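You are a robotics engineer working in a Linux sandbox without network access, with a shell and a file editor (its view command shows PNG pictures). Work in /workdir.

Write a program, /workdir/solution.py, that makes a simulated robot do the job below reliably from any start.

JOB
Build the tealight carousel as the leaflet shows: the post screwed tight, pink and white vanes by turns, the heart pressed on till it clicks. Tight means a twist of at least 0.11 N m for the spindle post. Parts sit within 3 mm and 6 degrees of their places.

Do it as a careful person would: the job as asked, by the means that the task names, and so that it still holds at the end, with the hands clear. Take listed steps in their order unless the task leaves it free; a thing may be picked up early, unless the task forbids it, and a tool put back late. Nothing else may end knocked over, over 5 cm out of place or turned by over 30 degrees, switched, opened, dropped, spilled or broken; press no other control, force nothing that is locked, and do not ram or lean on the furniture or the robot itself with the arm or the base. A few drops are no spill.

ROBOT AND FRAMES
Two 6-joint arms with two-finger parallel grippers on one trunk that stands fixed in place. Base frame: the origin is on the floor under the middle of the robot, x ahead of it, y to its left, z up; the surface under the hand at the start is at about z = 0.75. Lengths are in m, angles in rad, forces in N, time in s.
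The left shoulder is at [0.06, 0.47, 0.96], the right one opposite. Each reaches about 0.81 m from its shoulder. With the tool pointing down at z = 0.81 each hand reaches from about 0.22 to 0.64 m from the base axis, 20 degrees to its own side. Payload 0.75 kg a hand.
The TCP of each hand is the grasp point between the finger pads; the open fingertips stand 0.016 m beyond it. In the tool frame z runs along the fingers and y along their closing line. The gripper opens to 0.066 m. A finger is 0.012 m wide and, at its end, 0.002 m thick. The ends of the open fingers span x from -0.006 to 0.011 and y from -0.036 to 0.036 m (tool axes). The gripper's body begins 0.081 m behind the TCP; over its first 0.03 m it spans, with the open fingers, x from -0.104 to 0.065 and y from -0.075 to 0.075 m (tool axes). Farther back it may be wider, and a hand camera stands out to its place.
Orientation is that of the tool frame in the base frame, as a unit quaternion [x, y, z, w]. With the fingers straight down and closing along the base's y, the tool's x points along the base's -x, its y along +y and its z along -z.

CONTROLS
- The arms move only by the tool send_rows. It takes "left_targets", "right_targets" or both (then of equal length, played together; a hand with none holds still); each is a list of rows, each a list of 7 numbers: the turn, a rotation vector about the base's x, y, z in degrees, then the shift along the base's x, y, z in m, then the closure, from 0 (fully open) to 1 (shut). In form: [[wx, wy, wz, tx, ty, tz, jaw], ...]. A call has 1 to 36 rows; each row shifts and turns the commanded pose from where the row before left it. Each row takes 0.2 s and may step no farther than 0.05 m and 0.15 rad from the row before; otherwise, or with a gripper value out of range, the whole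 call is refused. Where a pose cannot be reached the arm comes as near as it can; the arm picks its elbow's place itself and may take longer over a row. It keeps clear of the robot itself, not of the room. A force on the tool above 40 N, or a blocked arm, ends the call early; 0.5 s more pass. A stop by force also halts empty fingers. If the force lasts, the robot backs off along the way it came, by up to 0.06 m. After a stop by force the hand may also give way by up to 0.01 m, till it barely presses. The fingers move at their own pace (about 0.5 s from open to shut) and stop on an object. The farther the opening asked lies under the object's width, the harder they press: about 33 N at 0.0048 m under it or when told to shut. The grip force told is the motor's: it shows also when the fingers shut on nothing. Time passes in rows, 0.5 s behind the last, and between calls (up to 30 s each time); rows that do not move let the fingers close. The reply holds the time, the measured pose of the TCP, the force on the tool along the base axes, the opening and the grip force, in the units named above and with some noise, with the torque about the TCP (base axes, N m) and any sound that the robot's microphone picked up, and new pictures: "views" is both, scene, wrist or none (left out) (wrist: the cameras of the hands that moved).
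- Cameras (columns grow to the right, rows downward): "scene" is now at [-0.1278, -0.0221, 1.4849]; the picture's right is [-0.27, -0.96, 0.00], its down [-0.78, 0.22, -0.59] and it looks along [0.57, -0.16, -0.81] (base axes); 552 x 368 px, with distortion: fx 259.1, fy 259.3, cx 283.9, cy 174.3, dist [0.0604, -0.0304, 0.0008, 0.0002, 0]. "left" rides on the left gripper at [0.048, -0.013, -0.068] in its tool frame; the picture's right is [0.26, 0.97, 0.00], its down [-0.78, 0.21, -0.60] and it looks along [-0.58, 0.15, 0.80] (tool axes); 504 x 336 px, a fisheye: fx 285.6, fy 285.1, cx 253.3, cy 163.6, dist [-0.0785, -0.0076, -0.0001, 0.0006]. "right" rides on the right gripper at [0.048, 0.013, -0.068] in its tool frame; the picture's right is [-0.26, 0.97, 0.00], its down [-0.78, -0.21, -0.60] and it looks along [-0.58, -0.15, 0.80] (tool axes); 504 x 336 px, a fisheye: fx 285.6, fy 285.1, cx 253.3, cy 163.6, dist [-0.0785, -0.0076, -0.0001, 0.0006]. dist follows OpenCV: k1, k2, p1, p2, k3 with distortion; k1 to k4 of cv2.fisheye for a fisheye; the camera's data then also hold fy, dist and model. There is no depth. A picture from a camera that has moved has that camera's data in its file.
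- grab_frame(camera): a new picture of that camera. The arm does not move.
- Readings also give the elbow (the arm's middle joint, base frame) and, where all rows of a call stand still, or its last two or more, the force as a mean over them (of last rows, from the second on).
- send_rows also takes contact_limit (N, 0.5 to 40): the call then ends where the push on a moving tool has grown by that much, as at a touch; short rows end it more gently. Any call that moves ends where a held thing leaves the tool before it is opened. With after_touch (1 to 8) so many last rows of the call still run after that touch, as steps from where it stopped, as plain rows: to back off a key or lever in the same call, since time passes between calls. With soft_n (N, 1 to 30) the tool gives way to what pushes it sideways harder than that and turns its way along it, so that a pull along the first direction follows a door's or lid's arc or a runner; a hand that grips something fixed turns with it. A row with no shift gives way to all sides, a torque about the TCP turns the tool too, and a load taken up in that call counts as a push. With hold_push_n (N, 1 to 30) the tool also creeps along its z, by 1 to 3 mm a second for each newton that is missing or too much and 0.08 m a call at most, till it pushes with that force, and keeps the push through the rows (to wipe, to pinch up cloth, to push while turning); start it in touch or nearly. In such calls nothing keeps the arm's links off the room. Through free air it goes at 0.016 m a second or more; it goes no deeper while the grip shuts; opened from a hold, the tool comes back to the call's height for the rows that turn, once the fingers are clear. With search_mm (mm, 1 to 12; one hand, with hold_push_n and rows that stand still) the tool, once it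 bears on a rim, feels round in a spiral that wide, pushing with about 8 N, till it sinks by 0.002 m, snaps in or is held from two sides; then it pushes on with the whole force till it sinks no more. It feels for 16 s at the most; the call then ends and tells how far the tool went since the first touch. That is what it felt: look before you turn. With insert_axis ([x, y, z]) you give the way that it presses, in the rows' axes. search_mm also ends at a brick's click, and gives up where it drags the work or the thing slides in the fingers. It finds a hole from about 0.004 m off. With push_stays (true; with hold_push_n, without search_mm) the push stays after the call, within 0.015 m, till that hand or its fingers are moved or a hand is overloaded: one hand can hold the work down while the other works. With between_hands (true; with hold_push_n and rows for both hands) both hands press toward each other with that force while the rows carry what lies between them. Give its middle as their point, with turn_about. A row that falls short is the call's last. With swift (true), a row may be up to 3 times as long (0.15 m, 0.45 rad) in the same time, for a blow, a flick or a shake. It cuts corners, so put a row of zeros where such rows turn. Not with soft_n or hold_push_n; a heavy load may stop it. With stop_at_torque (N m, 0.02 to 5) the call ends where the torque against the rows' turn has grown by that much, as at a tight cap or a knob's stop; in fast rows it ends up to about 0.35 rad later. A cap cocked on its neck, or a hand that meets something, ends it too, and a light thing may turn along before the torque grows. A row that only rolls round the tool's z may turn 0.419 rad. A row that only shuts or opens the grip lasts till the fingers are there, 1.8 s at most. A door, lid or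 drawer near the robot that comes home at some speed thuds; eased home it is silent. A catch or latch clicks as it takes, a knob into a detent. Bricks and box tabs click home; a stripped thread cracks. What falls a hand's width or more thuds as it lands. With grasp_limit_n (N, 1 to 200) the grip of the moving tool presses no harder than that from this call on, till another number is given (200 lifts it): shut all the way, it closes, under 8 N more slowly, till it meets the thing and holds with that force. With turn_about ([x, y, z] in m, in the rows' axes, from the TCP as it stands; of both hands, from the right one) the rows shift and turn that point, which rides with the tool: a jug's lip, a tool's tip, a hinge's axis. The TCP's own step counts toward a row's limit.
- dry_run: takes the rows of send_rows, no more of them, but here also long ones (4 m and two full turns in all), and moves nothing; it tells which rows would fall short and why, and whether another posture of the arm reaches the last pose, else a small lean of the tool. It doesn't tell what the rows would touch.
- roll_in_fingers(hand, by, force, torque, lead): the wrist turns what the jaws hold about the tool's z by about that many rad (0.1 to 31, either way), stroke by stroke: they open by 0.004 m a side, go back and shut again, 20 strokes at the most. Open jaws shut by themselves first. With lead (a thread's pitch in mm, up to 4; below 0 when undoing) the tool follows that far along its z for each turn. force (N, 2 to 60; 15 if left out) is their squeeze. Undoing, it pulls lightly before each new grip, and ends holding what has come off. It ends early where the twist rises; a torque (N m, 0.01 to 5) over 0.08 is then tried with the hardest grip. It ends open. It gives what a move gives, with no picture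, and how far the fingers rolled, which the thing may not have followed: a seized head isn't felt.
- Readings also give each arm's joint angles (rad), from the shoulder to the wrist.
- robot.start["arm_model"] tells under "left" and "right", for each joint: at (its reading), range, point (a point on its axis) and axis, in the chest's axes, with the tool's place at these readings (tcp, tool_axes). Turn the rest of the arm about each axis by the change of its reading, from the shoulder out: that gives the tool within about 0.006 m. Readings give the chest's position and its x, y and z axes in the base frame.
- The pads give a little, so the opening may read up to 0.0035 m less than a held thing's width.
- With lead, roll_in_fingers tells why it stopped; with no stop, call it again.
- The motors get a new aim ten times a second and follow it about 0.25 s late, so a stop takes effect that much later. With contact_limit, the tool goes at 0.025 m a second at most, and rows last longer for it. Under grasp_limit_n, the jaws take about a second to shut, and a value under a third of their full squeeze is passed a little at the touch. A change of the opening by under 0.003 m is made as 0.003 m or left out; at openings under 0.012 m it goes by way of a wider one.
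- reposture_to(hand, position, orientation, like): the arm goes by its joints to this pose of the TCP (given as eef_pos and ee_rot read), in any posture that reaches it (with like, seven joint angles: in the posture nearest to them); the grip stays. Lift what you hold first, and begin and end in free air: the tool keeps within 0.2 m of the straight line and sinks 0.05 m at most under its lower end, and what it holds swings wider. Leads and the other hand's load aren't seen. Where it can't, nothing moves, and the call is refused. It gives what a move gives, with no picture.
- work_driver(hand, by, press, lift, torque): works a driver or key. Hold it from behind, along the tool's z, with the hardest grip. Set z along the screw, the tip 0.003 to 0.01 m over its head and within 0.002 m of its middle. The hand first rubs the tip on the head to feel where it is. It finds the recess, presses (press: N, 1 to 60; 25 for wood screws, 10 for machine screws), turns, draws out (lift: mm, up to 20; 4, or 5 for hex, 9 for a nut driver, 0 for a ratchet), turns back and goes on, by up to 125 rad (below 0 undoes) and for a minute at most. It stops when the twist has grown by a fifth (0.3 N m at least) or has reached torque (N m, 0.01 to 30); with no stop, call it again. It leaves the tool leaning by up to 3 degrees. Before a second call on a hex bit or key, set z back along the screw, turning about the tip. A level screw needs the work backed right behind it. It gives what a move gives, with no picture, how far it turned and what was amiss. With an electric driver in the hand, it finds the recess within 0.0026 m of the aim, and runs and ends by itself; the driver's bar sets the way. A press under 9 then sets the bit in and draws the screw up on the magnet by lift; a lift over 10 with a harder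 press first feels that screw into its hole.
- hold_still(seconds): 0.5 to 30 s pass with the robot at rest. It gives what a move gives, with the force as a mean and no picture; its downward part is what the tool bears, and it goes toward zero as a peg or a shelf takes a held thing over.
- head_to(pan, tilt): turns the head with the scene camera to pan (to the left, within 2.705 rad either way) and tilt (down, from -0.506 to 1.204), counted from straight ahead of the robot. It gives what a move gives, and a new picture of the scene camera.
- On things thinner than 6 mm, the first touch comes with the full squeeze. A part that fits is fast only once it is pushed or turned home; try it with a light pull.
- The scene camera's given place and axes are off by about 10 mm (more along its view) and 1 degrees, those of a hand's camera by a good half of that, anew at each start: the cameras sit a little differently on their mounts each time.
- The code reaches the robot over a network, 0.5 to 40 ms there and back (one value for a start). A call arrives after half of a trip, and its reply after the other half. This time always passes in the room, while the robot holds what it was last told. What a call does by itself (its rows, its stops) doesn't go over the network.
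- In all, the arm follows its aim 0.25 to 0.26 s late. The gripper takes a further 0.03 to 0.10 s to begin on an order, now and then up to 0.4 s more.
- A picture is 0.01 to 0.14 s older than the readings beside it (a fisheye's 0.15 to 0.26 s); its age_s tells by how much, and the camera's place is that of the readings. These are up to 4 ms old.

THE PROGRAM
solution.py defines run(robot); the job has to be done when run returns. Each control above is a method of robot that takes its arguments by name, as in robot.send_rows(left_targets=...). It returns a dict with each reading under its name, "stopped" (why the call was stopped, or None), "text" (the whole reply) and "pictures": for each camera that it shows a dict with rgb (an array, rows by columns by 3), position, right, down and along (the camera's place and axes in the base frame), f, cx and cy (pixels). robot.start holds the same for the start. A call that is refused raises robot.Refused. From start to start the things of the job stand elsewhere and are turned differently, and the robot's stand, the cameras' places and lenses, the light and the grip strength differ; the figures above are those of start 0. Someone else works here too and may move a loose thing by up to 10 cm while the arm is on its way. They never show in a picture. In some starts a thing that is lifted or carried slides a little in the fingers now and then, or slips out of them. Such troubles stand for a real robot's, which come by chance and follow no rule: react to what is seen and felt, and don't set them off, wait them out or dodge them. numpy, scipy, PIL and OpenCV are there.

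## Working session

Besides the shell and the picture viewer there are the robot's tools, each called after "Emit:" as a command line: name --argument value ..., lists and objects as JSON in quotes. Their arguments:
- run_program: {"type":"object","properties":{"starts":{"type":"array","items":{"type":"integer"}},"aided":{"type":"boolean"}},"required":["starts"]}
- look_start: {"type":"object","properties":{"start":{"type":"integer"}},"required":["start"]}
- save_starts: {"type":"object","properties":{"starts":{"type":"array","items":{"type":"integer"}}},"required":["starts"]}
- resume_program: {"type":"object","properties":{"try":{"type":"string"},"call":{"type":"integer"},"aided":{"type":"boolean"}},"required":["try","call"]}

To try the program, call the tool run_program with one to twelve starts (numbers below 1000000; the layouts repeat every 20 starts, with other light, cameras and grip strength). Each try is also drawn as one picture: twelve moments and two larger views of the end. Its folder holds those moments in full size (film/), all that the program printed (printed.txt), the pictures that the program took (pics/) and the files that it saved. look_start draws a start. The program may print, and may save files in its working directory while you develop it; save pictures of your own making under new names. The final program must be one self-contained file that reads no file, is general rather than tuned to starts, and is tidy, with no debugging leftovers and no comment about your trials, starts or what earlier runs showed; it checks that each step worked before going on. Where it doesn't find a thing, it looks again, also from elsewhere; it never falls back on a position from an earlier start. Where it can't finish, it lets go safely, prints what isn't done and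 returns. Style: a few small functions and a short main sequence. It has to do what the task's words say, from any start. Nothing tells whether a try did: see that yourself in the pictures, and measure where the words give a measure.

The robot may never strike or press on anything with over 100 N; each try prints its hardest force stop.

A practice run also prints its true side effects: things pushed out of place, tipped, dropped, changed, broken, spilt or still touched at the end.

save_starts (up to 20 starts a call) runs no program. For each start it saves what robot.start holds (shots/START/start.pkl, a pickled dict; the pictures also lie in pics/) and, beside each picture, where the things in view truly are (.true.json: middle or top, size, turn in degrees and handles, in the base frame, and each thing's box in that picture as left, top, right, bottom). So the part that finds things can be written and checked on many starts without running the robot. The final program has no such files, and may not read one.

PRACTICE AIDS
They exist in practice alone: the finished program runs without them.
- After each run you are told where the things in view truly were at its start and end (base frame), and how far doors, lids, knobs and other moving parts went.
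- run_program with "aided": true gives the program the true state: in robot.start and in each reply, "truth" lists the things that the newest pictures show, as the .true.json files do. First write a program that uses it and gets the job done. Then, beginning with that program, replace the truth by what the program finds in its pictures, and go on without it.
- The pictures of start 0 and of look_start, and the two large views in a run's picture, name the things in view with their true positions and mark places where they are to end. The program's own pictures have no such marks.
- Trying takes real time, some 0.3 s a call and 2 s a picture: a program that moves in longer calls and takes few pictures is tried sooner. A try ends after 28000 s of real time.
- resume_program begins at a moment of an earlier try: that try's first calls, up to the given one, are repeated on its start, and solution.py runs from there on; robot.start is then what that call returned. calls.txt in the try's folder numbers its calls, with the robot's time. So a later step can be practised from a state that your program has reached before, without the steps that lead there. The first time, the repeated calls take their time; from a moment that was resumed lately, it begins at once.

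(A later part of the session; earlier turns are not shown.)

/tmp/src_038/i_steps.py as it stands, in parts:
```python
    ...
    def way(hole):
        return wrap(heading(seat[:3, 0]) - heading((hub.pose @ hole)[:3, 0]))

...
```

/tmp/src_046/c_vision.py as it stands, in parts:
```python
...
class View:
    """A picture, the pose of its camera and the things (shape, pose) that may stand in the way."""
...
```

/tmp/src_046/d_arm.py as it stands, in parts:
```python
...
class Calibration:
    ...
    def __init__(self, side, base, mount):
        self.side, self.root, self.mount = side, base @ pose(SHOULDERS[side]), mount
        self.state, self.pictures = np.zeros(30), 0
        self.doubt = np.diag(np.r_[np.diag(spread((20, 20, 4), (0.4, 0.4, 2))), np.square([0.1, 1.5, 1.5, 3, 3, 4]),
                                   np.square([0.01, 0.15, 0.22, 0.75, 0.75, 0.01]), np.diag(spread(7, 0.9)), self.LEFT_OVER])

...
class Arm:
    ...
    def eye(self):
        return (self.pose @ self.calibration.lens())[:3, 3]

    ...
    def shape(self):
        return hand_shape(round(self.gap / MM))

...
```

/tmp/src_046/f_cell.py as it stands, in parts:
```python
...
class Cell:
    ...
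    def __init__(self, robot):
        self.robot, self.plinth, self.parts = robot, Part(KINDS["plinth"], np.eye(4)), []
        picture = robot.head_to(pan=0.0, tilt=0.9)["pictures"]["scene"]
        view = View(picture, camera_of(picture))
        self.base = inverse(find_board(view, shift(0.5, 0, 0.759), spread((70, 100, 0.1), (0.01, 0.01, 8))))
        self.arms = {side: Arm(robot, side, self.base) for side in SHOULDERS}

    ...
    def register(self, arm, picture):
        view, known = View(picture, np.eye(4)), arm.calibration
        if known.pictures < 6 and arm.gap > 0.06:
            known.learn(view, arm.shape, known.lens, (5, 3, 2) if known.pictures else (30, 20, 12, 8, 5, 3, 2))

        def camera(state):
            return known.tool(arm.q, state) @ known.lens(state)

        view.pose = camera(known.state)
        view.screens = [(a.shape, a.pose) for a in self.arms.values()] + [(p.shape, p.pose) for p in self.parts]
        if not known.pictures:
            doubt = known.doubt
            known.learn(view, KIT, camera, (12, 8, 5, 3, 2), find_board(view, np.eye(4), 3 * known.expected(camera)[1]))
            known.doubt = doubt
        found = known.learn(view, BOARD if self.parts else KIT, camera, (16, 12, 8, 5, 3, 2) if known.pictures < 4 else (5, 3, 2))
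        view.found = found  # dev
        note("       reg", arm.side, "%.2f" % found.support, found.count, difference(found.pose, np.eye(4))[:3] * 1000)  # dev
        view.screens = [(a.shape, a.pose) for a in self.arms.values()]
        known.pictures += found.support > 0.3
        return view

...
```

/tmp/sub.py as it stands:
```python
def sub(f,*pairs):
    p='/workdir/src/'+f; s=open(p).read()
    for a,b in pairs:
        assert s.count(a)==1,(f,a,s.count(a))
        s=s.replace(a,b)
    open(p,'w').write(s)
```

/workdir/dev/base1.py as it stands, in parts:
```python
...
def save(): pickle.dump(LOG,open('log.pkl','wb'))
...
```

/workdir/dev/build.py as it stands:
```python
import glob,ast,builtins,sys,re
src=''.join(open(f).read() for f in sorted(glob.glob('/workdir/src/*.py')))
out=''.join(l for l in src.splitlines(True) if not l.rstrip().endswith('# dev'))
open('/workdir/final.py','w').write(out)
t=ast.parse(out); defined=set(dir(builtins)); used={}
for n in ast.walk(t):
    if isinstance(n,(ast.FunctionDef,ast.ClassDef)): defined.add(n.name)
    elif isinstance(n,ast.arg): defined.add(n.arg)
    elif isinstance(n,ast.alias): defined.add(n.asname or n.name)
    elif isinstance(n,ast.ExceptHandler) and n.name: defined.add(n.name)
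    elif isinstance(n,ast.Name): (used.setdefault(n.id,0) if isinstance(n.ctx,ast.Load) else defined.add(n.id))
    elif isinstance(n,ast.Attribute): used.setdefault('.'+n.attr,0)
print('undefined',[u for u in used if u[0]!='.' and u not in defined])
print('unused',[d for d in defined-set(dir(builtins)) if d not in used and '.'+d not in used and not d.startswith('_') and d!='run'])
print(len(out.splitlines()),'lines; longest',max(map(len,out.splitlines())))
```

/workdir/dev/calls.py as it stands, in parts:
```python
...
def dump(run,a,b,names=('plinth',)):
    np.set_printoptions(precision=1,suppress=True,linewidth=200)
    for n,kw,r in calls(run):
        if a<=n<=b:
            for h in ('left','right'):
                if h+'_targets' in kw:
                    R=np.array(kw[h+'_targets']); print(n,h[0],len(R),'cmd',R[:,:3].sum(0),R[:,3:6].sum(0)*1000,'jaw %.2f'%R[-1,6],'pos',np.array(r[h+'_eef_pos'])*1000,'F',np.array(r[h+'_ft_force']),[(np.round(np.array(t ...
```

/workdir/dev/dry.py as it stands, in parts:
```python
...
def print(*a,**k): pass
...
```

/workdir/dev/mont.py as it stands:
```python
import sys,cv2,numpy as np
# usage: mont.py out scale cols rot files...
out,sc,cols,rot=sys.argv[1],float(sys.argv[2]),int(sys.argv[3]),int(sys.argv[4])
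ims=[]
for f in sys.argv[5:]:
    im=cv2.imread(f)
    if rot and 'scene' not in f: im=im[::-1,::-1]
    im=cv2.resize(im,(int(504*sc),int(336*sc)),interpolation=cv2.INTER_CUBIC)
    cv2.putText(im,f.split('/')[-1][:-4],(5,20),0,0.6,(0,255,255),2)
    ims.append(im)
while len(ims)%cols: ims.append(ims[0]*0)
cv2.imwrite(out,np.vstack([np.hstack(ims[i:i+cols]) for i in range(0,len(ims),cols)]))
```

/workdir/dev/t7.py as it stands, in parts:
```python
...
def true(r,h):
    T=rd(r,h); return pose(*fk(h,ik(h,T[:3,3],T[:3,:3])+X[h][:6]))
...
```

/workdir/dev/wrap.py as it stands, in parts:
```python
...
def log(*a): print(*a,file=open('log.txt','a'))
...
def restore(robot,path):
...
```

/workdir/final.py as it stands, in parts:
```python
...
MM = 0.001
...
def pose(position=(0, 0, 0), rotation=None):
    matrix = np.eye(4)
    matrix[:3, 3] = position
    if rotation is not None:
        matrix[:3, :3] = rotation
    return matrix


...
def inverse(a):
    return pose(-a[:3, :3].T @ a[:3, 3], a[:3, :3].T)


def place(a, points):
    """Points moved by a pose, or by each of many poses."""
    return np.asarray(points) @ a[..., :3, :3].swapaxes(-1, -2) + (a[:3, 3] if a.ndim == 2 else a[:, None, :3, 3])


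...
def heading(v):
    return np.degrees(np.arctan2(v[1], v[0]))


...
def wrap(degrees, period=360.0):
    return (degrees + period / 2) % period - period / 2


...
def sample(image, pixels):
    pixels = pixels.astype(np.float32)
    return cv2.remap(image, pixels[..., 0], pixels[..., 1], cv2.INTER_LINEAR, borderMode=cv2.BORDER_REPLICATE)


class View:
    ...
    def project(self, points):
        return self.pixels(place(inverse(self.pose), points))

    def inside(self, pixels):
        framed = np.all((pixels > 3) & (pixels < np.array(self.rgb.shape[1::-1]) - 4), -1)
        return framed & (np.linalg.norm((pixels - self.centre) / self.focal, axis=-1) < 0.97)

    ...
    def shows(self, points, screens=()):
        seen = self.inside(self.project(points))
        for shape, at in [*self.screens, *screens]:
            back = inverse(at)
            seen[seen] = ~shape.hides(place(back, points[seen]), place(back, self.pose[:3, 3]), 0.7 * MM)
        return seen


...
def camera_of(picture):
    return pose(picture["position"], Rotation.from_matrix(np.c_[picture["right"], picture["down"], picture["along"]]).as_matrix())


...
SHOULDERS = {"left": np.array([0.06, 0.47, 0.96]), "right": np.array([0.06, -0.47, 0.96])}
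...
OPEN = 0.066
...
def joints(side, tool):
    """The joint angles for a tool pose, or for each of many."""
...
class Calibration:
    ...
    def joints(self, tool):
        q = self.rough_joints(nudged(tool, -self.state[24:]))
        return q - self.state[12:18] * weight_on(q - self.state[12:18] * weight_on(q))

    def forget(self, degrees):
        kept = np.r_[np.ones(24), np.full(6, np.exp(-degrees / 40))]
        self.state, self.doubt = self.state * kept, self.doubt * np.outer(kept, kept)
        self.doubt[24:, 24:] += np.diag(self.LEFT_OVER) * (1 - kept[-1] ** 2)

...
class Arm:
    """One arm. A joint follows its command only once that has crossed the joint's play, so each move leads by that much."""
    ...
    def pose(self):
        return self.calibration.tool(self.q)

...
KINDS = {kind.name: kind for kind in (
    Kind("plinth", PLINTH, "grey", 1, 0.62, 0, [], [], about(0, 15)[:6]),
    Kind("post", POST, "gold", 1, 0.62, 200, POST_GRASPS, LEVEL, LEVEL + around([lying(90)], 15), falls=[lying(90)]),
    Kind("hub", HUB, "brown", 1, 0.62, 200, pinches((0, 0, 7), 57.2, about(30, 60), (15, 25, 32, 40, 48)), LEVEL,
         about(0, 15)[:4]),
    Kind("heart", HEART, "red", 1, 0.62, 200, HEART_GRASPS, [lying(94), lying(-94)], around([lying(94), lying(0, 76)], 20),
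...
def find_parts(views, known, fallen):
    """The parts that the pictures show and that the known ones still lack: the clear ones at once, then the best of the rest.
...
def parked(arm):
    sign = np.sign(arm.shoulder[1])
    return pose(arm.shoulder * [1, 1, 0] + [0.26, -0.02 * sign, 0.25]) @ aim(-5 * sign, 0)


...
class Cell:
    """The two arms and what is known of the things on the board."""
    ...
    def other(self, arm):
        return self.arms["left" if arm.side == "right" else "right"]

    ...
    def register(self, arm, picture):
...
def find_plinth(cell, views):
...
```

View /workdir/v/a.png

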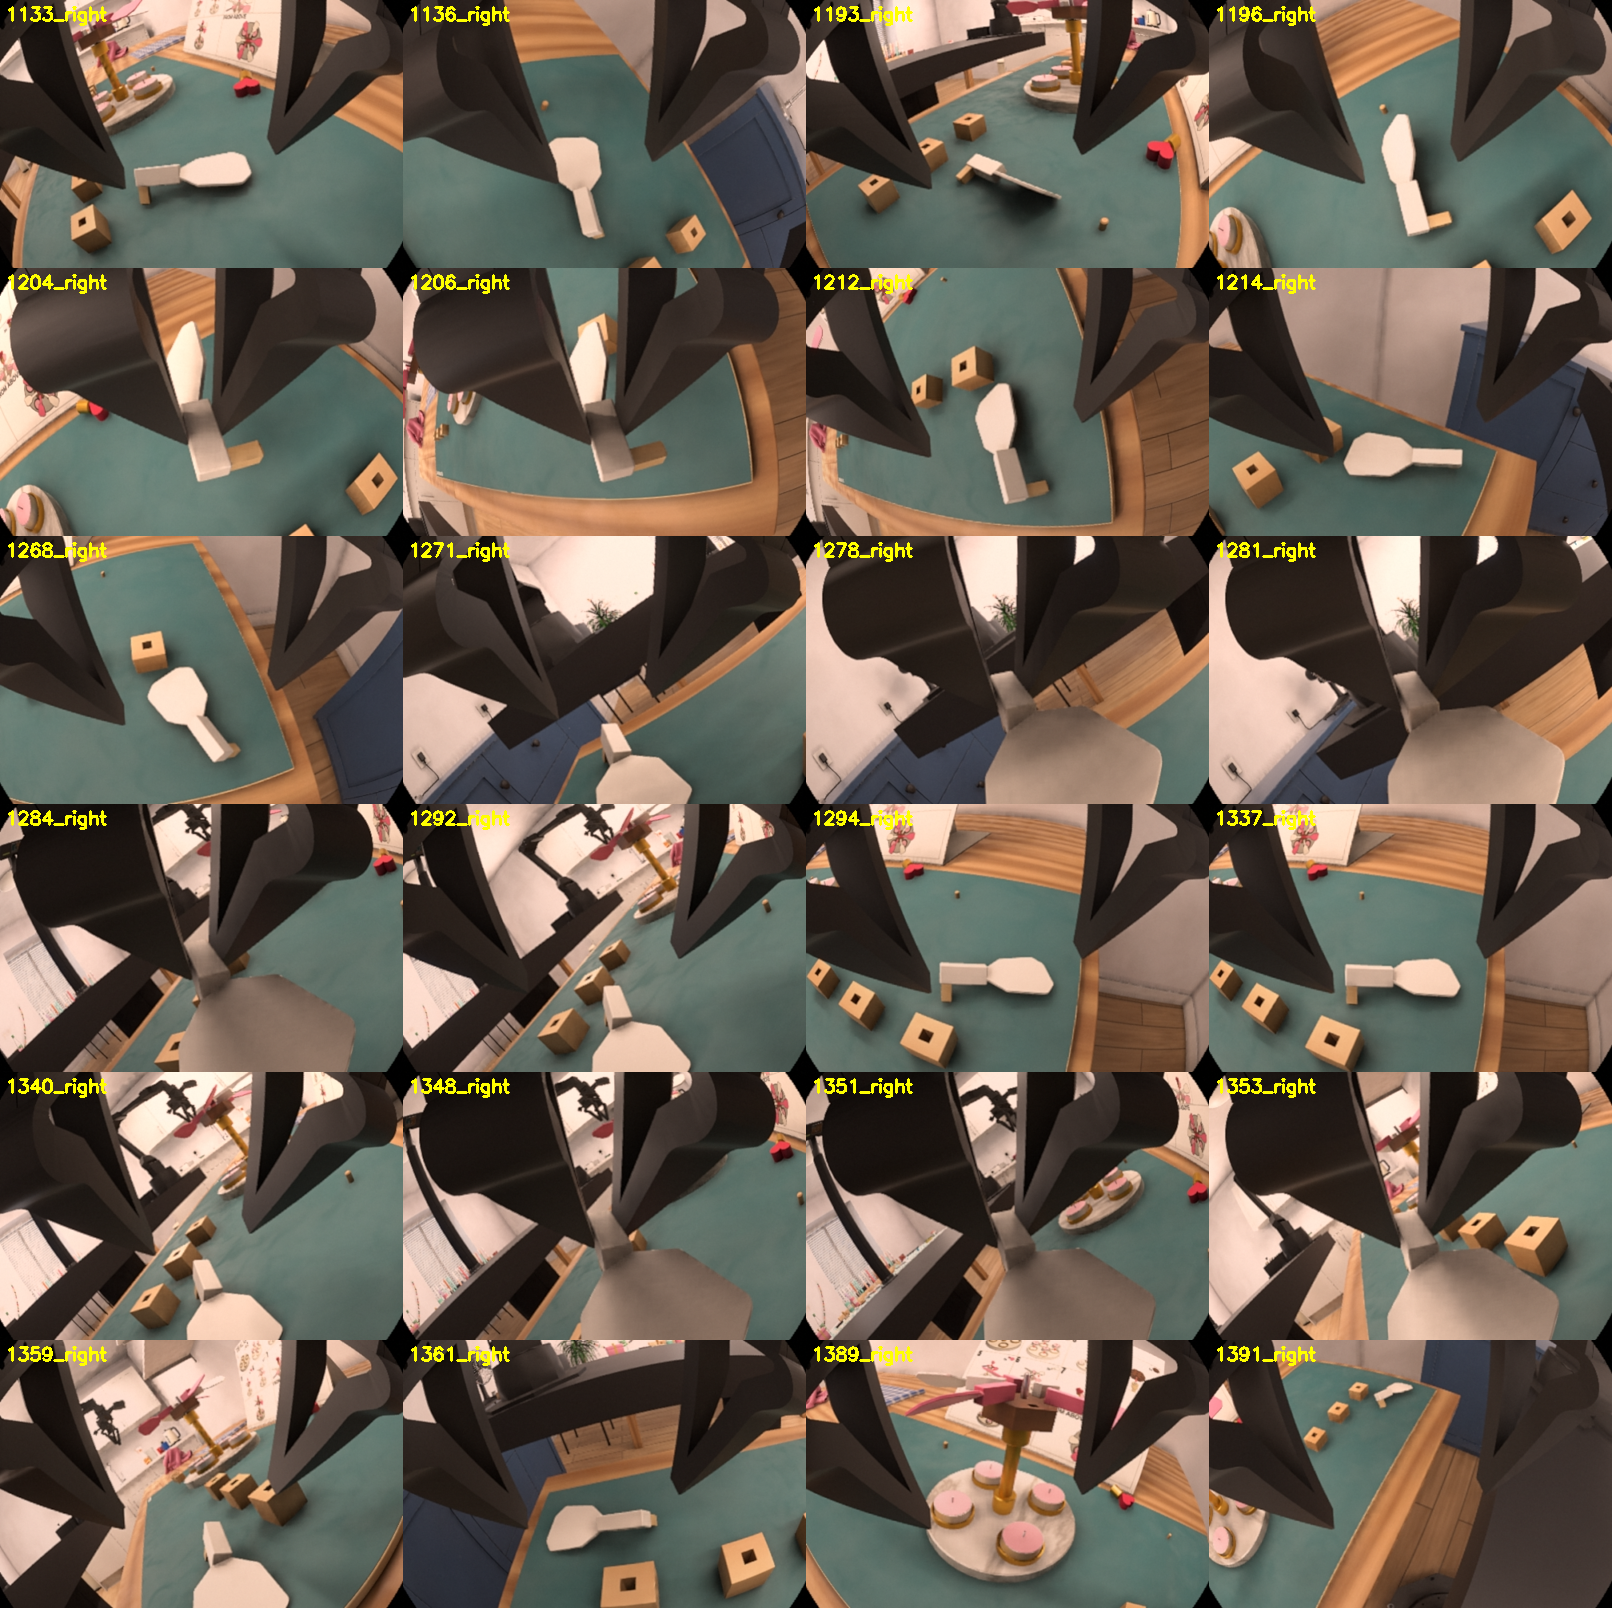

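```bash
cd /workdir; cat src/c_vision.py; python - <<'EOF'
import cv2,numpy as np
P='runs/046_start114/pics/'
for n,pts in (('1133_right',[(504-285,336-213),(504-195,336-218)]),('1294_right',[(504-272,336-214),(504-190,336-212)]),('1361_right',[(504-210,336-236)]),('1351_right',[(504-340,336-290)])):
    im=cv2.imread(P+n+'.png')[...,::-1]
    print(n,[im[y-2:y+3,x-2:x+3].reshape(-1,3).mean(0).round().tolist() for x,y in pts])
EOF
```

```text
# ---------------------------------------------------------------- pictures

def colour_maps(rgb):
    """How much each pixel looks like each material."""
    r, g, b = cv2.split(cv2.GaussianBlur(rgb, (0, 0), 0.7))
    total = r + g + b + 30
    red, yellow, light = (r - g) / total, (g - b) / total, (r + g + b) / 3
    neutral = 1 - ramp(np.hypot(red, yellow), 0.04, 0.08)
    return dict(
        pink=ramp(red, 0.04, 0.12) * ramp(-yellow, -0.01, 0.02),
        red=ramp(red, 0.17, 0.27) * ramp(-yellow, -0.03, 0.0),
        wax=ramp(light, 110, 150) * ramp(-yellow, -0.03, -0.005) * ramp(-red, -0.14, -0.1) * ramp(red, -0.05, -0.02),
        rosy=(ramp(red + 0.08 * ramp(light, 205, 250), 0.005, 0.06) * ramp(-red, -0.19, -0.15)
              * ramp(-yellow, -0.04, -0.02) * ramp(light, 80, 120)),
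        gold=ramp(yellow, 0.06, 0.14),
        beige=ramp(yellow, 0.02, 0.06) * ramp(red, -0.04, 0.0),
        brown=ramp(0.85 * red - yellow, -0.003, 0.012) * ramp(yellow, 0.0, 0.03) * ramp(-light, -200, -160),
        white=neutral * ramp(light, 60, 110),
        grey=ramp(red, -0.09, -0.05),
        teal=ramp(-red, 0.04, 0.09),
        dark=neutral * ramp(-light, -130, -90),
        any=np.ones_like(r))


def sample(image, pixels):
    pixels = pixels.astype(np.float32)
    return cv2.remap(image, pixels[..., 0], pixels[..., 1], cv2.INTER_LINEAR, borderMode=cv2.BORDER_REPLICATE)


class View:
    """A picture, the pose of its camera and the things (shape, pose) that may stand in the way."""

    def __init__(self, picture, at, screens=()):
        self.rgb = picture["rgb"].astype(np.float32)
        self.maps = colour_maps(self.rgb)
        self.focal = np.array([picture["f"], picture["fy"]])
        self.centre = np.array([picture["cx"], picture["cy"]])
        self.lens, self.fisheye = picture["dist"], picture["model"] == "fisheye"
        self.pose, self.screens = at, list(screens)

    def pixels(self, local):
        """Where points given in the camera's frame appear."""
        off = np.maximum(np.hypot(local[..., 0], local[..., 1]), 1e-9)
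        theta = np.minimum(np.arctan2(off, local[..., 2]), 1.5 if self.fisheye else 1.0)
        r, terms = (theta, self.lens[:4]) if self.fisheye else (np.tan(theta), self.lens[:2])
        return self.centre + self.focal * local[..., :2] * (r * np.polyval(np.r_[terms[::-1], 1], r * r) / off)[..., None]

    def project(self, points):
        return self.pixels(place(inverse(self.pose), points))

    def inside(self, pixels):
        framed = np.all((pixels > 3) & (pixels < np.array(self.rgb.shape[1::-1]) - 4), -1)
        return framed & (np.linalg.norm((pixels - self.centre) / self.focal, axis=-1) < 0.97)

    def evidence(self, colour, points):
        """From 1 where the picture has that colour at the points to -1 where it has another; 0 where it cannot tell."""
        pixels = self.project(points)
        return (2 * sample(self.maps[colour], pixels) - 1) * (1 - sample(self.maps["dark"], pixels)) * self.inside(pixels)

    def shows(self, points, screens=()):
        seen = self.inside(self.project(points))
        for shape, at in [*self.screens, *screens]:
            back = inverse(at)
            seen[seen] = ~shape.hides(place(back, points[seen]), place(back, self.pose[:3, 3]), 0.7 * MM)
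        return seen


def find_edges(view, shape, at, seen, reach):
    """Looks across the expected edges for the real ones: their pixels, normals (shorter at close range) and weights."""
    local = inverse(view.pose) @ at
    points, marks = shape.points[seen], shape.marks[seen, None]
    pixels = view.pixels(place(local, points))
    along = view.pixels(place(local, points + 1e-4 * shape.tangent[seen])) - pixels
    outward = view.pixels(place(local, points + 1e-4 * (shape.first[seen] * ~marks + shape.second[seen]))) - pixels
    normal = unit(along[:, ::-1] * [1, -1])
    normal *= np.sign(np.einsum("ij,ij->i", normal, outward) + 1e-12)[:, None]
    offsets = np.arange(-reach - 3, reach + 4)
    lines = pixels[:, None] + offsets[:, None] * normal[:, None]
    rgb, member = sample(view.rgb, lines), np.zeros(lines.shape[:2], np.float32)
    for colour in set(shape.colour[seen]):
        rows = shape.colour[seen] == colour
        member[rows] = sample(view.maps[colour], lines[rows])
        if colour == "rosy":
            rgb[rows] = 60 * member[rows, :, None]

    def moved(values, by):
        return values[:, 3 + by:4 + by + 2 * reach]

    step = moved(rgb, -1) - moved(rgb, 1) + 0.5 * (moved(rgb, -2) - moved(rgb, 2))
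    contrast = np.linalg.norm(step, axis=2)
    peak = (contrast >= np.roll(contrast, 1, 1)) & (contrast >= np.roll(contrast, -1, 1))
    within, without = np.maximum(moved(member, -2), moved(member, -3)), np.minimum(moved(member, 2), moved(member, 3))
    score = within * np.where(marks, step.sum(2) > 0, 1 - 0.85 * without) * np.minimum(contrast, 150) * peak
    best = np.argmax(score * np.exp(-0.5 * (offsets[3:-3] / (0.8 * reach)) ** 2), 1)
    rows = np.arange(len(seen))
    window = rgb[rows[:, None], best[:, None] + np.arange(1, 6)]
    slope = np.maximum(np.einsum("ijk,ik->ij", window[:, :-1] - window[:, 1:], unit(step[rows, best])), 0) ** 1.5
    offset = best - reach + slope @ [-1.5, -0.5, 0.5, 1.5] / (slope.sum(1) + 1e-6)
    closeness = np.maximum(0.14 / np.linalg.norm(place(local, points), axis=1), 1)
    return pixels + offset[:, None] * normal, normal / closeness[:, None], ramp(score[rows, best], 12, 50)


Fit = namedtuple("Fit", "pose doubt support count")


def fit(views, shape, guess, doubt, reaches=(8, 5, 3, 2), screens=()):
    """Lays the shape's edges on those in the pictures. doubt is the covariance of the guess."""
    at, stiffness = guess, np.linalg.inv(doubt)
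    for reach in reaches:
        found = []
        for view in views:
            seen = shape.outline((inverse(at) @ view.pose)[:3, 3])
            seen = seen[view.shows(place(at, shape.points[seen]), screens)]
            if len(seen) > 3:
                found.append((view, shape.points[seen], *find_edges(view, shape, at, seen, reach)))
        if not found:
            return Fit(guess, doubt, 0.0, 0)

        def misses(trial):
            return np.concatenate([np.einsum("ij,ij->i", v.project(place(trial, p)) - pixels, n) for v, p, pixels, n, _ in found])

        weight = np.concatenate([f[4] for f in found])
        share = np.concatenate([np.full(len(f[4]), 1 / (0.5 + f[4].sum() / 150)) for f in found])
        miss = misses(at)
        slopes = np.array([misses(nudged(at, 1e-5 * axis)) - miss for axis in np.eye(6)]).T / 1e-5
        for scale in np.maximum(0.5, reach / np.array([2, 4, 8, 16])):
            trust = weight * share / (1 + (miss / scale) ** 2) / max(1, scale) ** 2
            information = slopes.T @ (slopes * trust[:, None]) + stiffness
            at = nudged(at, -np.linalg.solve(information, slopes.T @ (trust * miss) + stiffness @ difference(at, guess)))
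            miss = misses(at)
    return Fit(at, np.linalg.inv(information), np.mean(weight * (np.abs(miss) < 1.2)), len(miss))


def coverage(views, shape, poses):
    """How many pixels of its own colours the shape covers in each of the poses, less those of other colours."""
    total = np.zeros(len(poses))
    for colour, spots, areas in shape.skin:
        points, facing = place(poses, spots), areas @ poses[:, :3, :3].swapaxes(1, 2)
        for view in views:
            sight = view.pose[:3, 3] - points
            size = np.maximum(np.einsum("ijk,ijk->ij", facing, sight), 0) / np.einsum("ijk,ijk->ij", sight, sight) ** 1.5
            total += (view.evidence(colour, points) * size).sum(1) * view.focal.prod()
    return total


def spread(mm, degrees):
    """The covariance of a pose that is known to about so many mm and degrees."""
    return np.diag(np.r_[np.broadcast_to(mm, 3) * MM, np.radians(np.broadcast_to(degrees, 3))] ** 2)


def camera_of(picture):
    return pose(picture["position"], Rotation.from_matrix(np.c_[picture["right"], picture["down"], picture["along"]]).as_matrix())
1133_right [[255.0, 221.0, 201.0], [181.0, 151.0, 131.0]]
1294_right [[247.0, 209.0, 185.0], [204.0, 171.0, 149.0]]
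1361_right [[211.0, 177.0, 153.0]]
1351_right [[122.0, 100.0, 86.0]]
```

```bash
cd /workdir; cat dev/replay.py | head -40; cat dev/t22.py | head -30; ls -d runs/0{34,35,38,39,42,43,46}_* | wc -l; ls runs/046_start114/pics | sort -n | head -50 | tr '\n' ' '; cat runs/046_start114/pics/001_scene.json 2>/dev/null | cut -c1-400; du -sh runs; df -h . | tail -1
```

```text
exec(open('/workdir/dev/lib.py').read())
class FakeRobot: pass
def survey_path(n): return f'/workdir/runs/{"013" if n<10 else "014"}_start{n+20}/survey.pkl'
def truth_of(n):
    T={}
    for f in sorted(glob.glob(f'/workdir/shots/{n}/pics/*.true.json')):
        for t in json.load(open(f))['things']: T[(t['name'],tuple(t['centre']))]=t
    c=np.r_[[t['centre'] for t in T.values() if t['name']=='carousel plinth'][0][:2],.759]
    return [dict(t,at=np.array(t['centre'])-c) for t in T.values() if not t['name'].startswith('carousel')],c
def replay(path,verbose=False):
    OUT,MOV,C=pickle.load(open(path,'rb'))[:3]
    cell=Cell.__new__(Cell); cell.parts=[]; rb=FakeRobot(); cell.robot=rb
    cell.board=pose(SHOULDERS['left'])@inverse(C['left'][1]); cell.arms={}
    for h in SHOULDERS:
        o=next(o for o in OUT if o['side']==h); rb.start=dict(o['reply'],pictures={h:o['picture']}); cell.arms[h]=Arm(rb,h,cell.board)
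    V=[]
    for o in OUT:
        for a in cell.arms.values():
            q=a.q; a.read(o['reply']); a.calibration.forget(np.linalg.norm(a.q-q))
        arm=cell.arms[o['side']]; v=cell.register(arm,o['picture']); x=arm.calibration.state; V.append(v); v.side=arm.side
        if verbose: print(arm.side[0],round(v.found.support,2),v.found.count,(difference(v.found.pose,np.eye(4))*1000).round(1),x[6:18].round(2),(x[24:]*1000).round(1))
    return cell,V,OUT,MOV
def views_of(n):
    return [View(p,at,[(hand_shape(round(g/MM*2)/2),T) for g,T in hands]) for p,at,hands in pickle.load(open(f'/workdir/d4/views{n}.pkl','rb'))]
exec(open('/workdir/dev/replay.py').read())
import sys
for n in map(int,sys.argv[1:]):
    V=views_of(n); T,c=truth_of(n); t0=time.time(); P=find_parts(V,[]); out=[]
    for t in T:
        p=min([p for p in P if p.kind.name in t['name']] or P,key=lambda p:np.linalg.norm(t['at']-p.middle)); e=np.linalg.norm(t['at']-p.middle)*1000; a=angle(p.pose[:3,2],UP)-t['tilt']
        if e>2.6 or abs(a)>6: out.append('%s e%.0f a%.0f s%.2f tilt%d'%(t['name'],e,a,p.found[1].support,t['tilt']))
    print(n,len(P),'min support %.2f'%min(p.found[1].support for p in P),out,'%.0fs'%(time.time()-t0))
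    pickle.dump([(p.kind.name,p.pose) for p in P],open(f'/workdir/d4/parts{n}.pkl','wb'))
74
000_left.json 000_left.png 000_right.json 000_right.png 000_scene.json 000_scene.png 001_scene.json 001_scene.png 006_left.json 006_left.png 009_left.json 009_left.png 012_left.json 012_left.png 014_left.json 014_left.png 017_left.json 017_left.png 019_left.json 019_left.png 022_left.json 022_left.png 024_left.json 024_left.png 027_left.json 027_left.png 032_right.json 032_right.png 035_right.json 035_right.png 038_right.json 038_right.png 040_right.json 040_right.png 043_right.json 043_right.png 045_right.json 045_right.png 048_right.json 048_right.png 050_right.json 050_right.png 053_right.json 053_right.png 058_left.json 058_left.png 061_left.json 061_left.png 063_left.json 063_left.png {"position": [-0.1221, 0.0002, 1.4882], "right": [0.0015, -1.0, 0.0], "down": [-0.7836, -0.0012, -0.6212], "along": [0.6212, 0.0009, -0.7836], "f": 282.9, "cx": 283.9, "cy": 174.3, "fy": 283.1, "dist": [0.0604, -0.0304, 0.0008, 0.0002, 0], "model": "radial", "age_s": 0.049}
7.0G	runs
/dev/vda        252G  8.9G   73G  11% /
```

```bash
cd /workdir; cat > dev/rep2.py <<'EOF'
"""replays surveys from the saved pictures of any run"""
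exec(open('/workdir/dev/wrap.py').read())
import sys
note=lambda *a:0; checkpoint=lambda *a:0; show=lambda *a:0
_c=restore(None,'/workdir/runs/042_start86/ck_41.pkl'); MOUNT={h:a.calibration.mount for h,a in _c.arms.items()}
def pic(f): return dict(json.load(open(f[:-3]+'json')),rgb=cv2.imread(f)[...,::-1].copy())
def files(d): return sorted([f for f in glob.glob(d+'/pics/*t.png')],key=lambda f:(int(os.path.basename(f).split('_')[0]),f))
def begin(d):
    class R:
        def head_to(s,**k): return dict(pictures=dict(scene=pic(d+'/pics/001_scene.png')))
        start=dict(pictures={h:pic(d+'/pics/000_%s.png'%h) for h in SHOULDERS})
    def read(self,reply):
        self.gap=OPEN; self.reading=camera_of(reply['pictures'][self.side])@inverse(MOUNT[self.side]); self.q=joints(self.side,self.reading)
    Arm.read=read
    return Cell(R())
def feed(cell,f):
    side='left' if 'left' in os.path.basename(f) else 'right'; arm=cell.arms[side]; p=pic(f); q=arm.q
    arm.read(dict(pictures={side:p})); arm.calibration.forget(np.linalg.norm(arm.q-q)); o=cell.other(arm); o.q=o.calibration.joints(parked(o))
    v=cell.register(arm,p); v.side=side; v.file=f; v.raw=p['rgb'].astype(np.float32); return v
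def first_survey(d):
    cell=begin(d); F=files(d)[2:]; L=[]; 
    for side in ('left','right'):
        k=0
        while F and side in os.path.basename(F[0]) and k<9: L.append(F.pop(0)); k+=1
    return cell,[feed(cell,f) for f in L]
EOF
cat > dev/t80.py <<'EOF'
exec(open('/workdir/dev/rep2.py').read())
def chroma(c): return np.log(c[[0,2]]/c[1])
for d in sys.argv[1:]:
    n=int(d.split('start')[1]); cell,V=first_survey(d); P=[(k,at) for k,at in pickle.load(open('d4/parts%d.pkl'%(n%20),'rb'))]
    out={}
    for side in SHOULDERS:
        S=dict(white=[],board=[],finger=[],plinth=[],pink=[],wax=[])
        for v in [v for v in V if v.side==side]:
            scr=[(KINDS[k].shape,at) for k,at in P]
            for k,at in P:
                if 'vane' in k:
                    pts=place(at,np.array([[x,y*np.cos(np.radians(28)),6.4+y*np.sin(np.radians(28))] for x in (45,52,59,66) for y in (-8,0,8)])*MM)
                    ok=v.shows(pts,[s for s in scr if s[1] is not at]); S[k.split()[0]]+=list(sample(v.raw,v.project(pts)[None])[0][ok])
            g=np.mgrid[-180:141:10,-370:371:10].reshape(2,-1).T; g=g[np.linalg.norm(g,axis=1)>100]; pts=np.c_[g,np.zeros(len(g))]*MM
            ok=v.shows(pts,scr); S['board']+=list(sample(v.raw,v.project(pts)[None])[0][ok])
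            g=np.mgrid[-70:71:5,-70:71:5].reshape(2,-1).T; g=g[(np.abs(g).min(1)<10)&(np.linalg.norm(g,axis=1)>25)]; pts=np.c_[g,np.full(len(g),16)]*MM
            ok=v.shows(pts,scr); S['plinth']+=list(sample(v.raw,v.project(pts)[None])[0][ok])
            a=cell.arms[side]; hand=[s for s in v.screens if np.linalg.norm(s[1][:3,3]-v.pose[:3,3])<.12][0]
            pts=place(hand[1],np.array([[x,s*(33+3+(5-z)*.2),z] for s in (1,-1) for z in (-25,-15,-5) for x in (0,4,8)])*MM); px=v.project(pts); S['finger']+=list(sample(v.raw,px[None])[0][v.inside(px)])
        out[side]={k:np.array(x) for k,x in S.items() if len(x)}
    pickle.dump(out,open('/tmp/col_%d.pkl'%n,'wb'))
    print(n,' | '.join(side[0]+' '+' '.join('%s %s'%(k[:2],np.median(out[side][k],0).round().astype(int).tolist()) for k in out[side]) for side in out),'reg %.2f'%np.mean([v.found.support for v in V]),flush=True)
EOF
export OMP_NUM_THREADS=1; time python dev/t80.py runs/046_start114 runs/046_start112
```

```text
114 l wh [234, 234, 228] bo [89, 128, 127] fi [39, 37, 35] pl [231, 228, 221] pi [227, 125, 150] | r wh [249, 216, 198] bo [99, 120, 110] fi [44, 35, 30] pl [254, 221, 198] pi [249, 124, 136] reg 0.77
112 l wh [233, 234, 231] bo [90, 131, 135] fi [47, 46, 44] pl [230, 233, 232] pi [238, 136, 168] | r wh [237, 236, 231] bo [88, 127, 131] fi [38, 38, 38] pl [246, 245, 242] pi [210, 107, 135] reg 0.83
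real	0m16.404s
user	0m15.341s
sys	0m1.202s
```

```bash
cd /workdir; export OMP_NUM_THREADS=1; D=($(ls -d runs/0{39,42,43,46}_* runs/035_*)); (python dev/t80.py ${D[@]:0:30} > /tmp/c1.txt 2>&1 &); python dev/t80.py ${D[@]:30} > /tmp/c2.txt 2>&1; sleep 8; cat > dev/t81.py <<'EOF'
import pickle,glob,numpy as np
np.set_printoptions(precision=3,suppress=True,linewidth=200)
R=[]
for f in sorted(glob.glob('/tmp/col_*.pkl')):
    n=int(f.split('_')[1][:-4]); o=pickle.load(open(f,'rb'))
    for side,S in o.items():
        def ch(k):
            x=S.get(k,np.zeros((0,3))); x=x[(x.max(1)<250)&(x.min(1)>10)]
            return np.median(np.log(x[:,[0,2]]/x[:,[1]]),0) if len(x)>5 else np.array([np.nan]*2)
        R.append([n,side=='right',*ch('white'),*ch('board'),*ch('finger'),*ch('plinth'),*ch('pink')])
R=np.array(R); np.save('/tmp/R.npy',R)
print(len(R),'mean',np.nanmedian(R[:,2:],0),'sd',np.nanstd(R[:,2:],0))
for k,name in ((4,'board'),(6,'finger'),(8,'plinth')):
    ok=np.isfinite(R[:,[2,3,k,k+1]]).all(1); A=np.c_[R[ok,k:k+2],np.ones(ok.sum())]; c=np.linalg.lstsq(A,R[ok,2:4],rcond=None)[0]
    print(name,ok.sum(),'resid',(R[ok,2:4]-A@c).std(0),'unit',(R[ok,2:4]-R[ok,k:k+2]).std(0),c.T)
o=np.argsort(-np.nan_to_num(np.hypot(*(R[:,2:4]-np.nanmedian(R[:,2:4],0)).T)))
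print(R[o[:14],:10])
EOF
python dev/t81.py; grep -h Error /tmp/c1.txt /tmp/c2.txt; wc -l /tmp/c?.txt
```

```text
120 mean [ 0.009 -0.036 -0.356  0.013  0.039 -0.04   0.02  -0.037  0.617  0.19 ] sd [0.046 0.028 0.031 0.026 0.036 0.032 0.029 0.028 0.085 0.037]
board 119 resid [0.041 0.012] unit [0.043 0.012] [[ 0.392 -0.427  0.146]
 [ 0.05   1.015 -0.032]]
finger 119 resid [0.039 0.015] unit [0.041 0.018] [[ 0.602 -0.104 -0.027]
 [ 0.051  0.76  -0.008]]
plinth 119 resid [0.041 0.014] unit [0.042 0.015] [[ 0.952  0.315 -0.007]
 [ 0.09   0.932 -0.002]]
[[ 79.      1.     -0.209  -0.035  -0.359   0.023   0.015  -0.025   0.009  -0.034]
 [ 59.      1.     -0.194  -0.031  -0.351   0.014   0.027  -0.027   0.031  -0.059]
 [114.      1.      0.135  -0.117  -0.187  -0.082   0.241  -0.16    0.171  -0.128]
 [ 88.      1.     -0.12   -0.042  -0.361   0.028   0.019  -0.016   0.015  -0.034]
 [ 97.      1.      0.095  -0.124  -0.276  -0.059   0.134  -0.128   0.099  -0.114]
 [ 62.      0.      0.095  -0.116  -0.284  -0.063   0.144  -0.136   0.095  -0.103]
 [ 54.      1.     -0.094  -0.087  -0.306  -0.022   0.084  -0.07    0.072  -0.091]
 [105.      1.     -0.103  -0.056  -0.347  -0.004   0.039  -0.042   0.03   -0.076]
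 [109.      1.      0.087  -0.101  -0.283  -0.048   0.121  -0.109   0.079  -0.095]
 [ 99.      1.     -0.083  -0.073  -0.337  -0.015   0.037  -0.072   0.037  -0.089]
 [116.      0.      0.088  -0.072  -0.28   -0.04    0.133  -0.112   0.108  -0.105]
 [ 62.      1.      0.049  -0.107  -0.33   -0.051   0.062  -0.112   0.051  -0.107]
 [ 93.      0.     -0.062  -0.001  -0.376   0.028   0.004  -0.033  -0.026  -0.01 ]
 [104.      1.     -0.069  -0.044  -0.339   0.022   0.051  -0.023   0.034  -0.036]]
   30 /tmp/c1.txt
   30 /tmp/c2.txt
   60 total
```

```bash
cd /workdir; cat > dev/t82.py <<'EOF'
import pickle,glob,numpy as np,cv2,os
np.set_printoptions(precision=3,suppress=True,linewidth=200)
R=np.load('/tmp/R.npy')
for k,name in ((4,'board'),(6,'finger'),(8,'plinth')):
    d=R[:,2:4]-R[:,k:k+2]; print(name,'white-x median',np.nanmedian(d,0),'mad',1.48*np.nanmedian(np.abs(d-np.nanmedian(d,0)),0))
d=R[:,8:10]-R[:,4:6]; print('plinth-board',np.nanmedian(d,0),np.nanstd(d,0))
def est(f):
    rgb=cv2.GaussianBlur(cv2.imread(f)[...,::-1].astype(np.float32),(0,0),1.5).reshape(-1,3)+1
    c=np.log(rgb[:,[0,2]]/rgb[:,[1]]); ok=(c[:,0]<-.1)&(c[:,0]>-.65)&(np.abs(c[:,1])<.2)&(rgb[:,1]>50)&(rgb[:,1]<230)
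    return np.r_[np.median(c[ok],0),ok.mean()]
E=[];S=[]
for n,side,*r in R:
    d=sorted(glob.glob('runs/*_start%d'%n))[-1]; F=sorted(glob.glob(d+'/pics/*%s.png'%['left','right'][int(side)]),key=lambda f:int(os.path.basename(f).split('_')[0]))
    e=est(F[1]); E.append([*e,*(e[:2]-r[2:4])])
    if not side: S.append(est(d+'/pics/001_scene.png'))
    if n in(114,97) and side: print(n,np.array([est(f) for f in F[1::12]]).T)
E=np.array(E);S=np.array(S); print('first picture',np.median(E,0),E.std(0),E.min(0),E.max(0)); print('scene',np.median(S,0),S.std(0),S.min(0),S.max(0))
EOF
python dev/t82.py
```

```text
board white-x median [ 0.372 -0.051] mad [0.016 0.01 ]
finger white-x median [-0.029  0.003] mad [0.023 0.019]
plinth white-x median [-0.006  0.001] mad [0.01  0.012]
plinth-board [ 0.381 -0.054] [0.012 0.012]
114.0 [[-0.182 -0.188 -0.172 -0.175 -0.216 -0.178 -0.22  -0.177 -0.171 -0.186 -0.227 -0.162 -0.217 -0.198 -0.189 -0.187 -0.186 -0.185 -0.193 -0.193 -0.193]
 [-0.081 -0.08  -0.082 -0.082 -0.084 -0.084 -0.084 -0.084 -0.079 -0.08  -0.08  -0.081 -0.082 -0.082 -0.081 -0.08  -0.081 -0.081 -0.081 -0.081 -0.08 ]
 [ 0.263  0.278  0.134  0.19   0.134  0.162  0.108  0.115  0.302  0.401  0.312  0.077  0.371  0.388  0.326  0.248  0.326  0.344  0.264  0.363  0.394]]Traceback (most recent call last):
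  File "/workdir/dev/t82.py", line 14, in <module>
    e=est(F[1]); E.append([*e,*(e[:2]-r[2:4])])
          ~^^^
IndexError: list index out of range
```

```bash
cd /workdir; sed -i "s#d=sorted(glob.glob('runs/\*_start%d'%n))\[-1\]#d=max(glob.glob('runs/*_start%d'%n),key=lambda d:len(glob.glob(d+'/pics/*')))#" dev/t82.py; python dev/t82.py | tail -12
```

```text
board white-x median [ 0.372 -0.051] mad [0.016 0.01 ]
finger white-x median [-0.029  0.003] mad [0.023 0.019]
plinth white-x median [-0.006  0.001] mad [0.01  0.012]
plinth-board [ 0.381 -0.054] [0.012 0.012]
114.0 [[-0.182 -0.188 -0.172 -0.175 -0.216 -0.178 -0.22  -0.177 -0.171 -0.186 -0.227 -0.162 -0.217 -0.198 -0.189 -0.187 -0.186 -0.185 -0.193 -0.193 -0.193]
 [-0.081 -0.08  -0.082 -0.082 -0.084 -0.084 -0.084 -0.084 -0.079 -0.08  -0.08  -0.081 -0.082 -0.082 -0.081 -0.08  -0.081 -0.081 -0.081 -0.081 -0.08 ]
 [ 0.263  0.278  0.134  0.19   0.134  0.162  0.108  0.115  0.302  0.401  0.312  0.077  0.371  0.388  0.326  0.248  0.326  0.344  0.264  0.363  0.394]]
97.0 [[-0.264 -0.267 -0.275 -0.226 -0.252 -0.274 -0.274 -0.27  -0.258 -0.268 -0.261 -0.288 -0.268]
 [-0.058 -0.058 -0.06  -0.059 -0.058 -0.057 -0.059 -0.057 -0.06  -0.058 -0.059 -0.058 -0.057]
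 [ 0.27   0.344  0.102  0.066  0.307  0.236  0.315  0.092  0.169  0.359  0.405  0.578  0.323]]
first picture [-0.343  0.013  0.274  0.015 -0.001] [0.03  0.025 0.021 0.006 0.001] [-0.406 -0.081  0.223 -0.007 -0.004] [-0.182  0.077  0.328  0.029  0.002]
scene [-0.324  0.013  0.053] [0.026 0.021 0.01 ] [-0.386 -0.039  0.039] [-0.235  0.061  0.08 ]
```

```bash
cd /workdir; cat > /tmp/e5.py <<'EOF'
exec(open('/tmp/sub.py').read())
sub('c_vision.py',
('''def colour_maps(rgb):
''','''TEAL = np.array([0.71, 1.0, 1.013])


def white_balance(picture):
    """The gains that undo a camera's colour cast, by a picture of the teal board."""
    rgb = cv2.GaussianBlur(picture["rgb"].astype(np.float32), (0, 0), 1.5).reshape(-1, 3) + 1
    tints = rgb / rgb[:, 1:2]
    board = tints[np.all(np.abs(tints - TEAL) < 0.2, 1) & (rgb[:, 1] > 50) & (rgb[:, 1] < 230)]
    gains = TEAL / np.median(np.vstack([board, TEAL]), 0)
    return (gains / gains.min()).astype(np.float32)


def colour_maps(rgb):
'''),
('''    """A picture, the pose of its camera and the things (shape, pose) that may stand in the way."""

    def __init__(self, picture, at, screens=()):
        self.rgb = picture["rgb"].astype(np.float32)
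        self.maps = colour_maps(self.rgb)
''','''    """A picture, the pose of its camera and the things (shape, pose) that may stand in the way."""

    def __init__(self, picture, at, gains):
        self.rgb = picture["rgb"].astype(np.float32)
        self.maps = colour_maps(np.minimum(self.rgb * gains, 255))
'''),
('''self.pose, self.screens = at, list(screens)''','''self.pose, self.screens = at, []'''))
sub('f_cell.py',
('View(picture, camera_of(picture))','View(picture, camera_of(picture), white_balance(picture))'),
('''        view, known = View(picture, np.eye(4)), arm.calibration
''','''        known = arm.calibration
        if not known.pictures:
            known.gains = white_balance(picture)
        view = View(picture, np.eye(4), known.gains)
'''))
sub('d_arm.py',('''        self.state, self.pictures = np.zeros(30), 0
''','''        self.state, self.pictures, self.gains = np.zeros(30), 0, None
'''))
EOF
python /tmp/e5.py; grep -n "View(" src/*.py
cat > dev/t83.py <<'EOF'
exec(open('/workdir/dev/rep2.py').read())
if sys.argv[1]=='off': white_balance=lambda p:np.ones(3,np.float32)
for n in map(int,sys.argv[2:]):
    d=max(glob.glob('runs/*_start%d'%n),key=lambda d:len(glob.glob(d+'/pics/*'))); cell,V=first_survey(d); cell.parts=[cell.plinth]; find_plinth(cell,V)
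    P=find_parts(V,cell.parts,False); S={}
    for p in P: S.setdefault(p.kind.name[:2],[]).append(p.found[1].support)
    T=pickle.load(open('d4/parts%d.pkl'%(n%20),'rb'))
    e=[min(np.linalg.norm(place(at,p.shape.middle)-p.middle) for k,at in T if k==p.kind.name)*1000 for p in P]
    print(n,sys.argv[1],len(P),'reg %.2f'%np.mean([v.found.support for v in V]),' '.join('%s %.2f'%(k,min(x)) for k,x in S.items()),'err %.1f'%max(e),[np.round(a.calibration.gains,2).tolist() for a in cell.arms.values()] and '',flush=True)
EOF
export OMP_NUM_THREADS=1; L="114 97 62 109 116 93 99 54"; (python dev/t83.py off $L > /tmp/c1.txt 2>&1 &); time python dev/t83.py on $L > /tmp/c2.txt 2>&1; sleep 10; sort -s -k1,1n /tmp/c1.txt /tmp/c2.txt
```

```text
src/f_cell.py:42:        view = View(picture, camera_of(picture), white_balance(picture))
src/f_cell.py:123:        view = View(picture, np.eye(4), known.gains)
54 off 13 reg 0.80 po 0.81 hu 0.88 he 0.70 pi 0.88 wh 0.92 te 0.86 err 2.1 
54 on 13 reg 0.80 po 0.82 hu 0.84 he 0.71 pi 0.88 wh 0.93 te 0.85 err 1.5 
62 off 13 reg 0.83 po 0.80 hu 0.78 he 0.75 pi 0.79 wh 0.89 te 0.92 err 2.8 
62 on 13 reg 0.82 po 0.81 hu 0.80 he 0.76 pi 0.80 wh 0.87 te 0.93 err 2.8 
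93 off 13 reg 0.81 po 0.85 hu 0.84 he 0.64 pi 0.87 wh 0.82 te 0.94 err 9.3 
93 on 13 reg 0.81 po 0.85 hu 0.87 he 0.65 pi 0.87 wh 0.83 te 0.95 err 9.3 
97 off 13 reg 0.77 po 0.81 hu 0.85 he 0.84 pi 0.86 wh 0.83 te 0.90 err 1.1 
97 on 13 reg 0.78 po 0.81 hu 0.81 he 0.84 pi 0.87 wh 0.86 te 0.91 err 0.8 
99 off 13 reg 0.76 po 0.79 hu 0.75 he 0.64 pi 0.89 wh 0.83 te 0.86 err 1.8 
99 on 13 reg 0.76 po 0.79 hu 0.72 he 0.64 pi 0.93 wh 0.85 te 0.87 err 1.8 
109 off 13 reg 0.81 po 0.79 hu 0.87 he 0.85 pi 0.92 wh 0.74 te 0.94 err 1.1 
109 on 13 reg 0.81 po 0.82 hu 0.79 he 0.84 pi 0.93 wh 0.73 te 0.93 err 1.1 
114 off 12 reg 0.77 po 0.80 hu 0.71 he 0.75 pi 0.91 wh 0.81 te 0.92 err 1.4 
114 on 13 reg 0.82 po 0.80 hu 0.86 he 0.76 pi 0.91 wh 0.93 te 0.92 err 1.4 
116 off 13 reg 0.81 po 0.78 hu 0.88 he 0.80 pi 0.95 wh 0.95 te 0.94 err 1.1 
116 on 13 reg 0.81 po 0.78 hu 0.82 he 0.79 pi 0.95 wh 0.95 te 0.94 err 1.0 
real	4m2.501s
user	3m57.578s
sys	0m1.321s
```

```bash
cd /workdir; cat > dev/t84.py <<'EOF'
exec(open('/workdir/dev/rep2.py').read())
_wb=white_balance
if sys.argv[1]=='scene':
    C={}
    for n in range(20):
        C[n]=np.array([t['centre'] for f in glob.glob(f'shots/{n}/pics/*.true.json') for t in json.load(open(f))['things'] if t['name']=='carousel plinth'][0][:2])
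    E=[]
    for d in sorted(glob.glob('runs/03[59]_*')+glob.glob('runs/04[236]_*')):
        n=int(d.split('start')[1]); row=[]
        for white_balance in (lambda p:np.ones(3,np.float32),_wb):
            b=inverse(begin(d).base); row+=[*(b[:2,3]-C[n%20])*1000,heading(b[:3,0])]
        E.append(row)
    E=np.array(E); print(E.mean(0),E.std(0),np.abs(E).max(0),np.abs(E[:,:3]-E[:,3:]).max(0))
else:
  for white_balance in (lambda p:np.ones(3,np.float32),_wb):
    d='runs/046_start114'; cell,V=first_survey(d); cell.parts=[cell.plinth]; F=files(d); num=lambda f:int(os.path.basename(f).split('_')[0])
    for a,b in ((1212,1214),(1292,1294),(1359,1361)):
        W=[feed(cell,f) for f in F if a<=num(f)<=b]; P=find_parts(W,cell.parts,False); print(a,[(p.kind.name,(p.middle*1000).round(),round(p.found[1].support,2)) for p in P if 'white' in p.kind.name])
    W=[feed(cell,f) for f in F if 1406<=num(f)<=1442]; P=find_parts(W,cell.parts,False); print('stock',[(p.kind.name,(p.middle*1000).round(),round(p.found[1].support,2)) for p in P])
EOF
export OMP_NUM_THREADS=1; (python dev/t84.py scene > /tmp/c1.txt 2>&1 &); time python dev/t84.py vane 2>&1 | cut -c1-300; cat /tmp/c1.txt
```

```text
1212 []
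1292 []
1359 []
stock [('heart', array([ 135., -142.,    8.]), np.float32(0.74))]
1212 [('white vane', array([-130., -319.,    8.]), np.float32(0.86)), ('white vane', array([151., -74.,  21.]), np.float32(0.64))]
1292 [('white vane', array([  -9., -318.,    8.]), np.float32(0.93))]
1359 [('white vane', array([-127., -320.,    8.]), np.float32(0.97)), ('white vane', array([ -9., 125.,  16.]), np.float32(0.64)), ('white vane', array([-63.,  66.,  14.]), np.float32(0.64))]
stock [('heart', array([ 136., -142.,    8.]), np.float32(0.76)), ('white vane', array([-127., -320.,    8.]), np.float32(0.98))]
[0.093 4.511 0.073 0.247 4.543 0.042] [14.322 13.963  0.749 14.67  13.254  0.746] [35.955 46.26   1.534 35.136 45.674  1.464] [ 3.938 10.795  0.639]
real	3m1.853s
user	2m59.077s
sys	0m0.939s
```

```bash
cd /workdir; python dev/build.py; cp final.py solution.py; cp final.py /tmp/solution_047.py; rm -rf /tmp/src_047; cp -r src /tmp/src_047; diff /tmp/solution_046.py solution.py
rm -f v/*.png; python dev/mont.py v/a.png 0.8 4 1 $(for n in 110 115 126; do ls runs/046_start$n/pics/*t.png | sort -t/ -k4 -n | tail -4; done)
```

```text
undefined []
unused []
1835 lines; longest 130
262a263,274
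> TEAL = np.array([0.71, 1.0, 1.013])
> 
> 
> def white_balance(picture):
>     """The gains that undo a camera's colour cast, by a picture of the teal board."""
>     rgb = cv2.GaussianBlur(picture["rgb"].astype(np.float32), (0, 0), 1.5).reshape(-1, 3) + 1
>     tints = rgb / rgb[:, 1:2]
>     board = tints[np.all(np.abs(tints - TEAL) < 0.2, 1) & (rgb[:, 1] > 50) & (rgb[:, 1] < 230)]
>     gains = TEAL / np.median(np.vstack([board, TEAL]), 0)
>     return (gains / gains.min()).astype(np.float32)
> 
> 
293c305
<     def __init__(self, picture, at, screens=()):
---
>     def __init__(self, picture, at, gains):
295c307
<         self.maps = colour_maps(self.rgb)
---
>         self.maps = colour_maps(np.minimum(self.rgb * gains, 255))
299c311
<         self.pose, self.screens = at, list(screens)
---
>         self.pose, self.screens = at, []
470c482
<         self.state, self.pictures = np.zeros(30), 0
---
>         self.state, self.pictures, self.gains = np.zeros(30), 0, None
945c957
<         view = View(picture, camera_of(picture))
---
>         view = View(picture, camera_of(picture), white_balance(picture))
1023c1035,1038
<         view, known = View(picture, np.eye(4)), arm.calibration
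---
>         known = arm.calibration
>         if not known.pictures:
>             known.gains = white_balance(picture)
>         view = View(picture, np.eye(4), known.gains)
```

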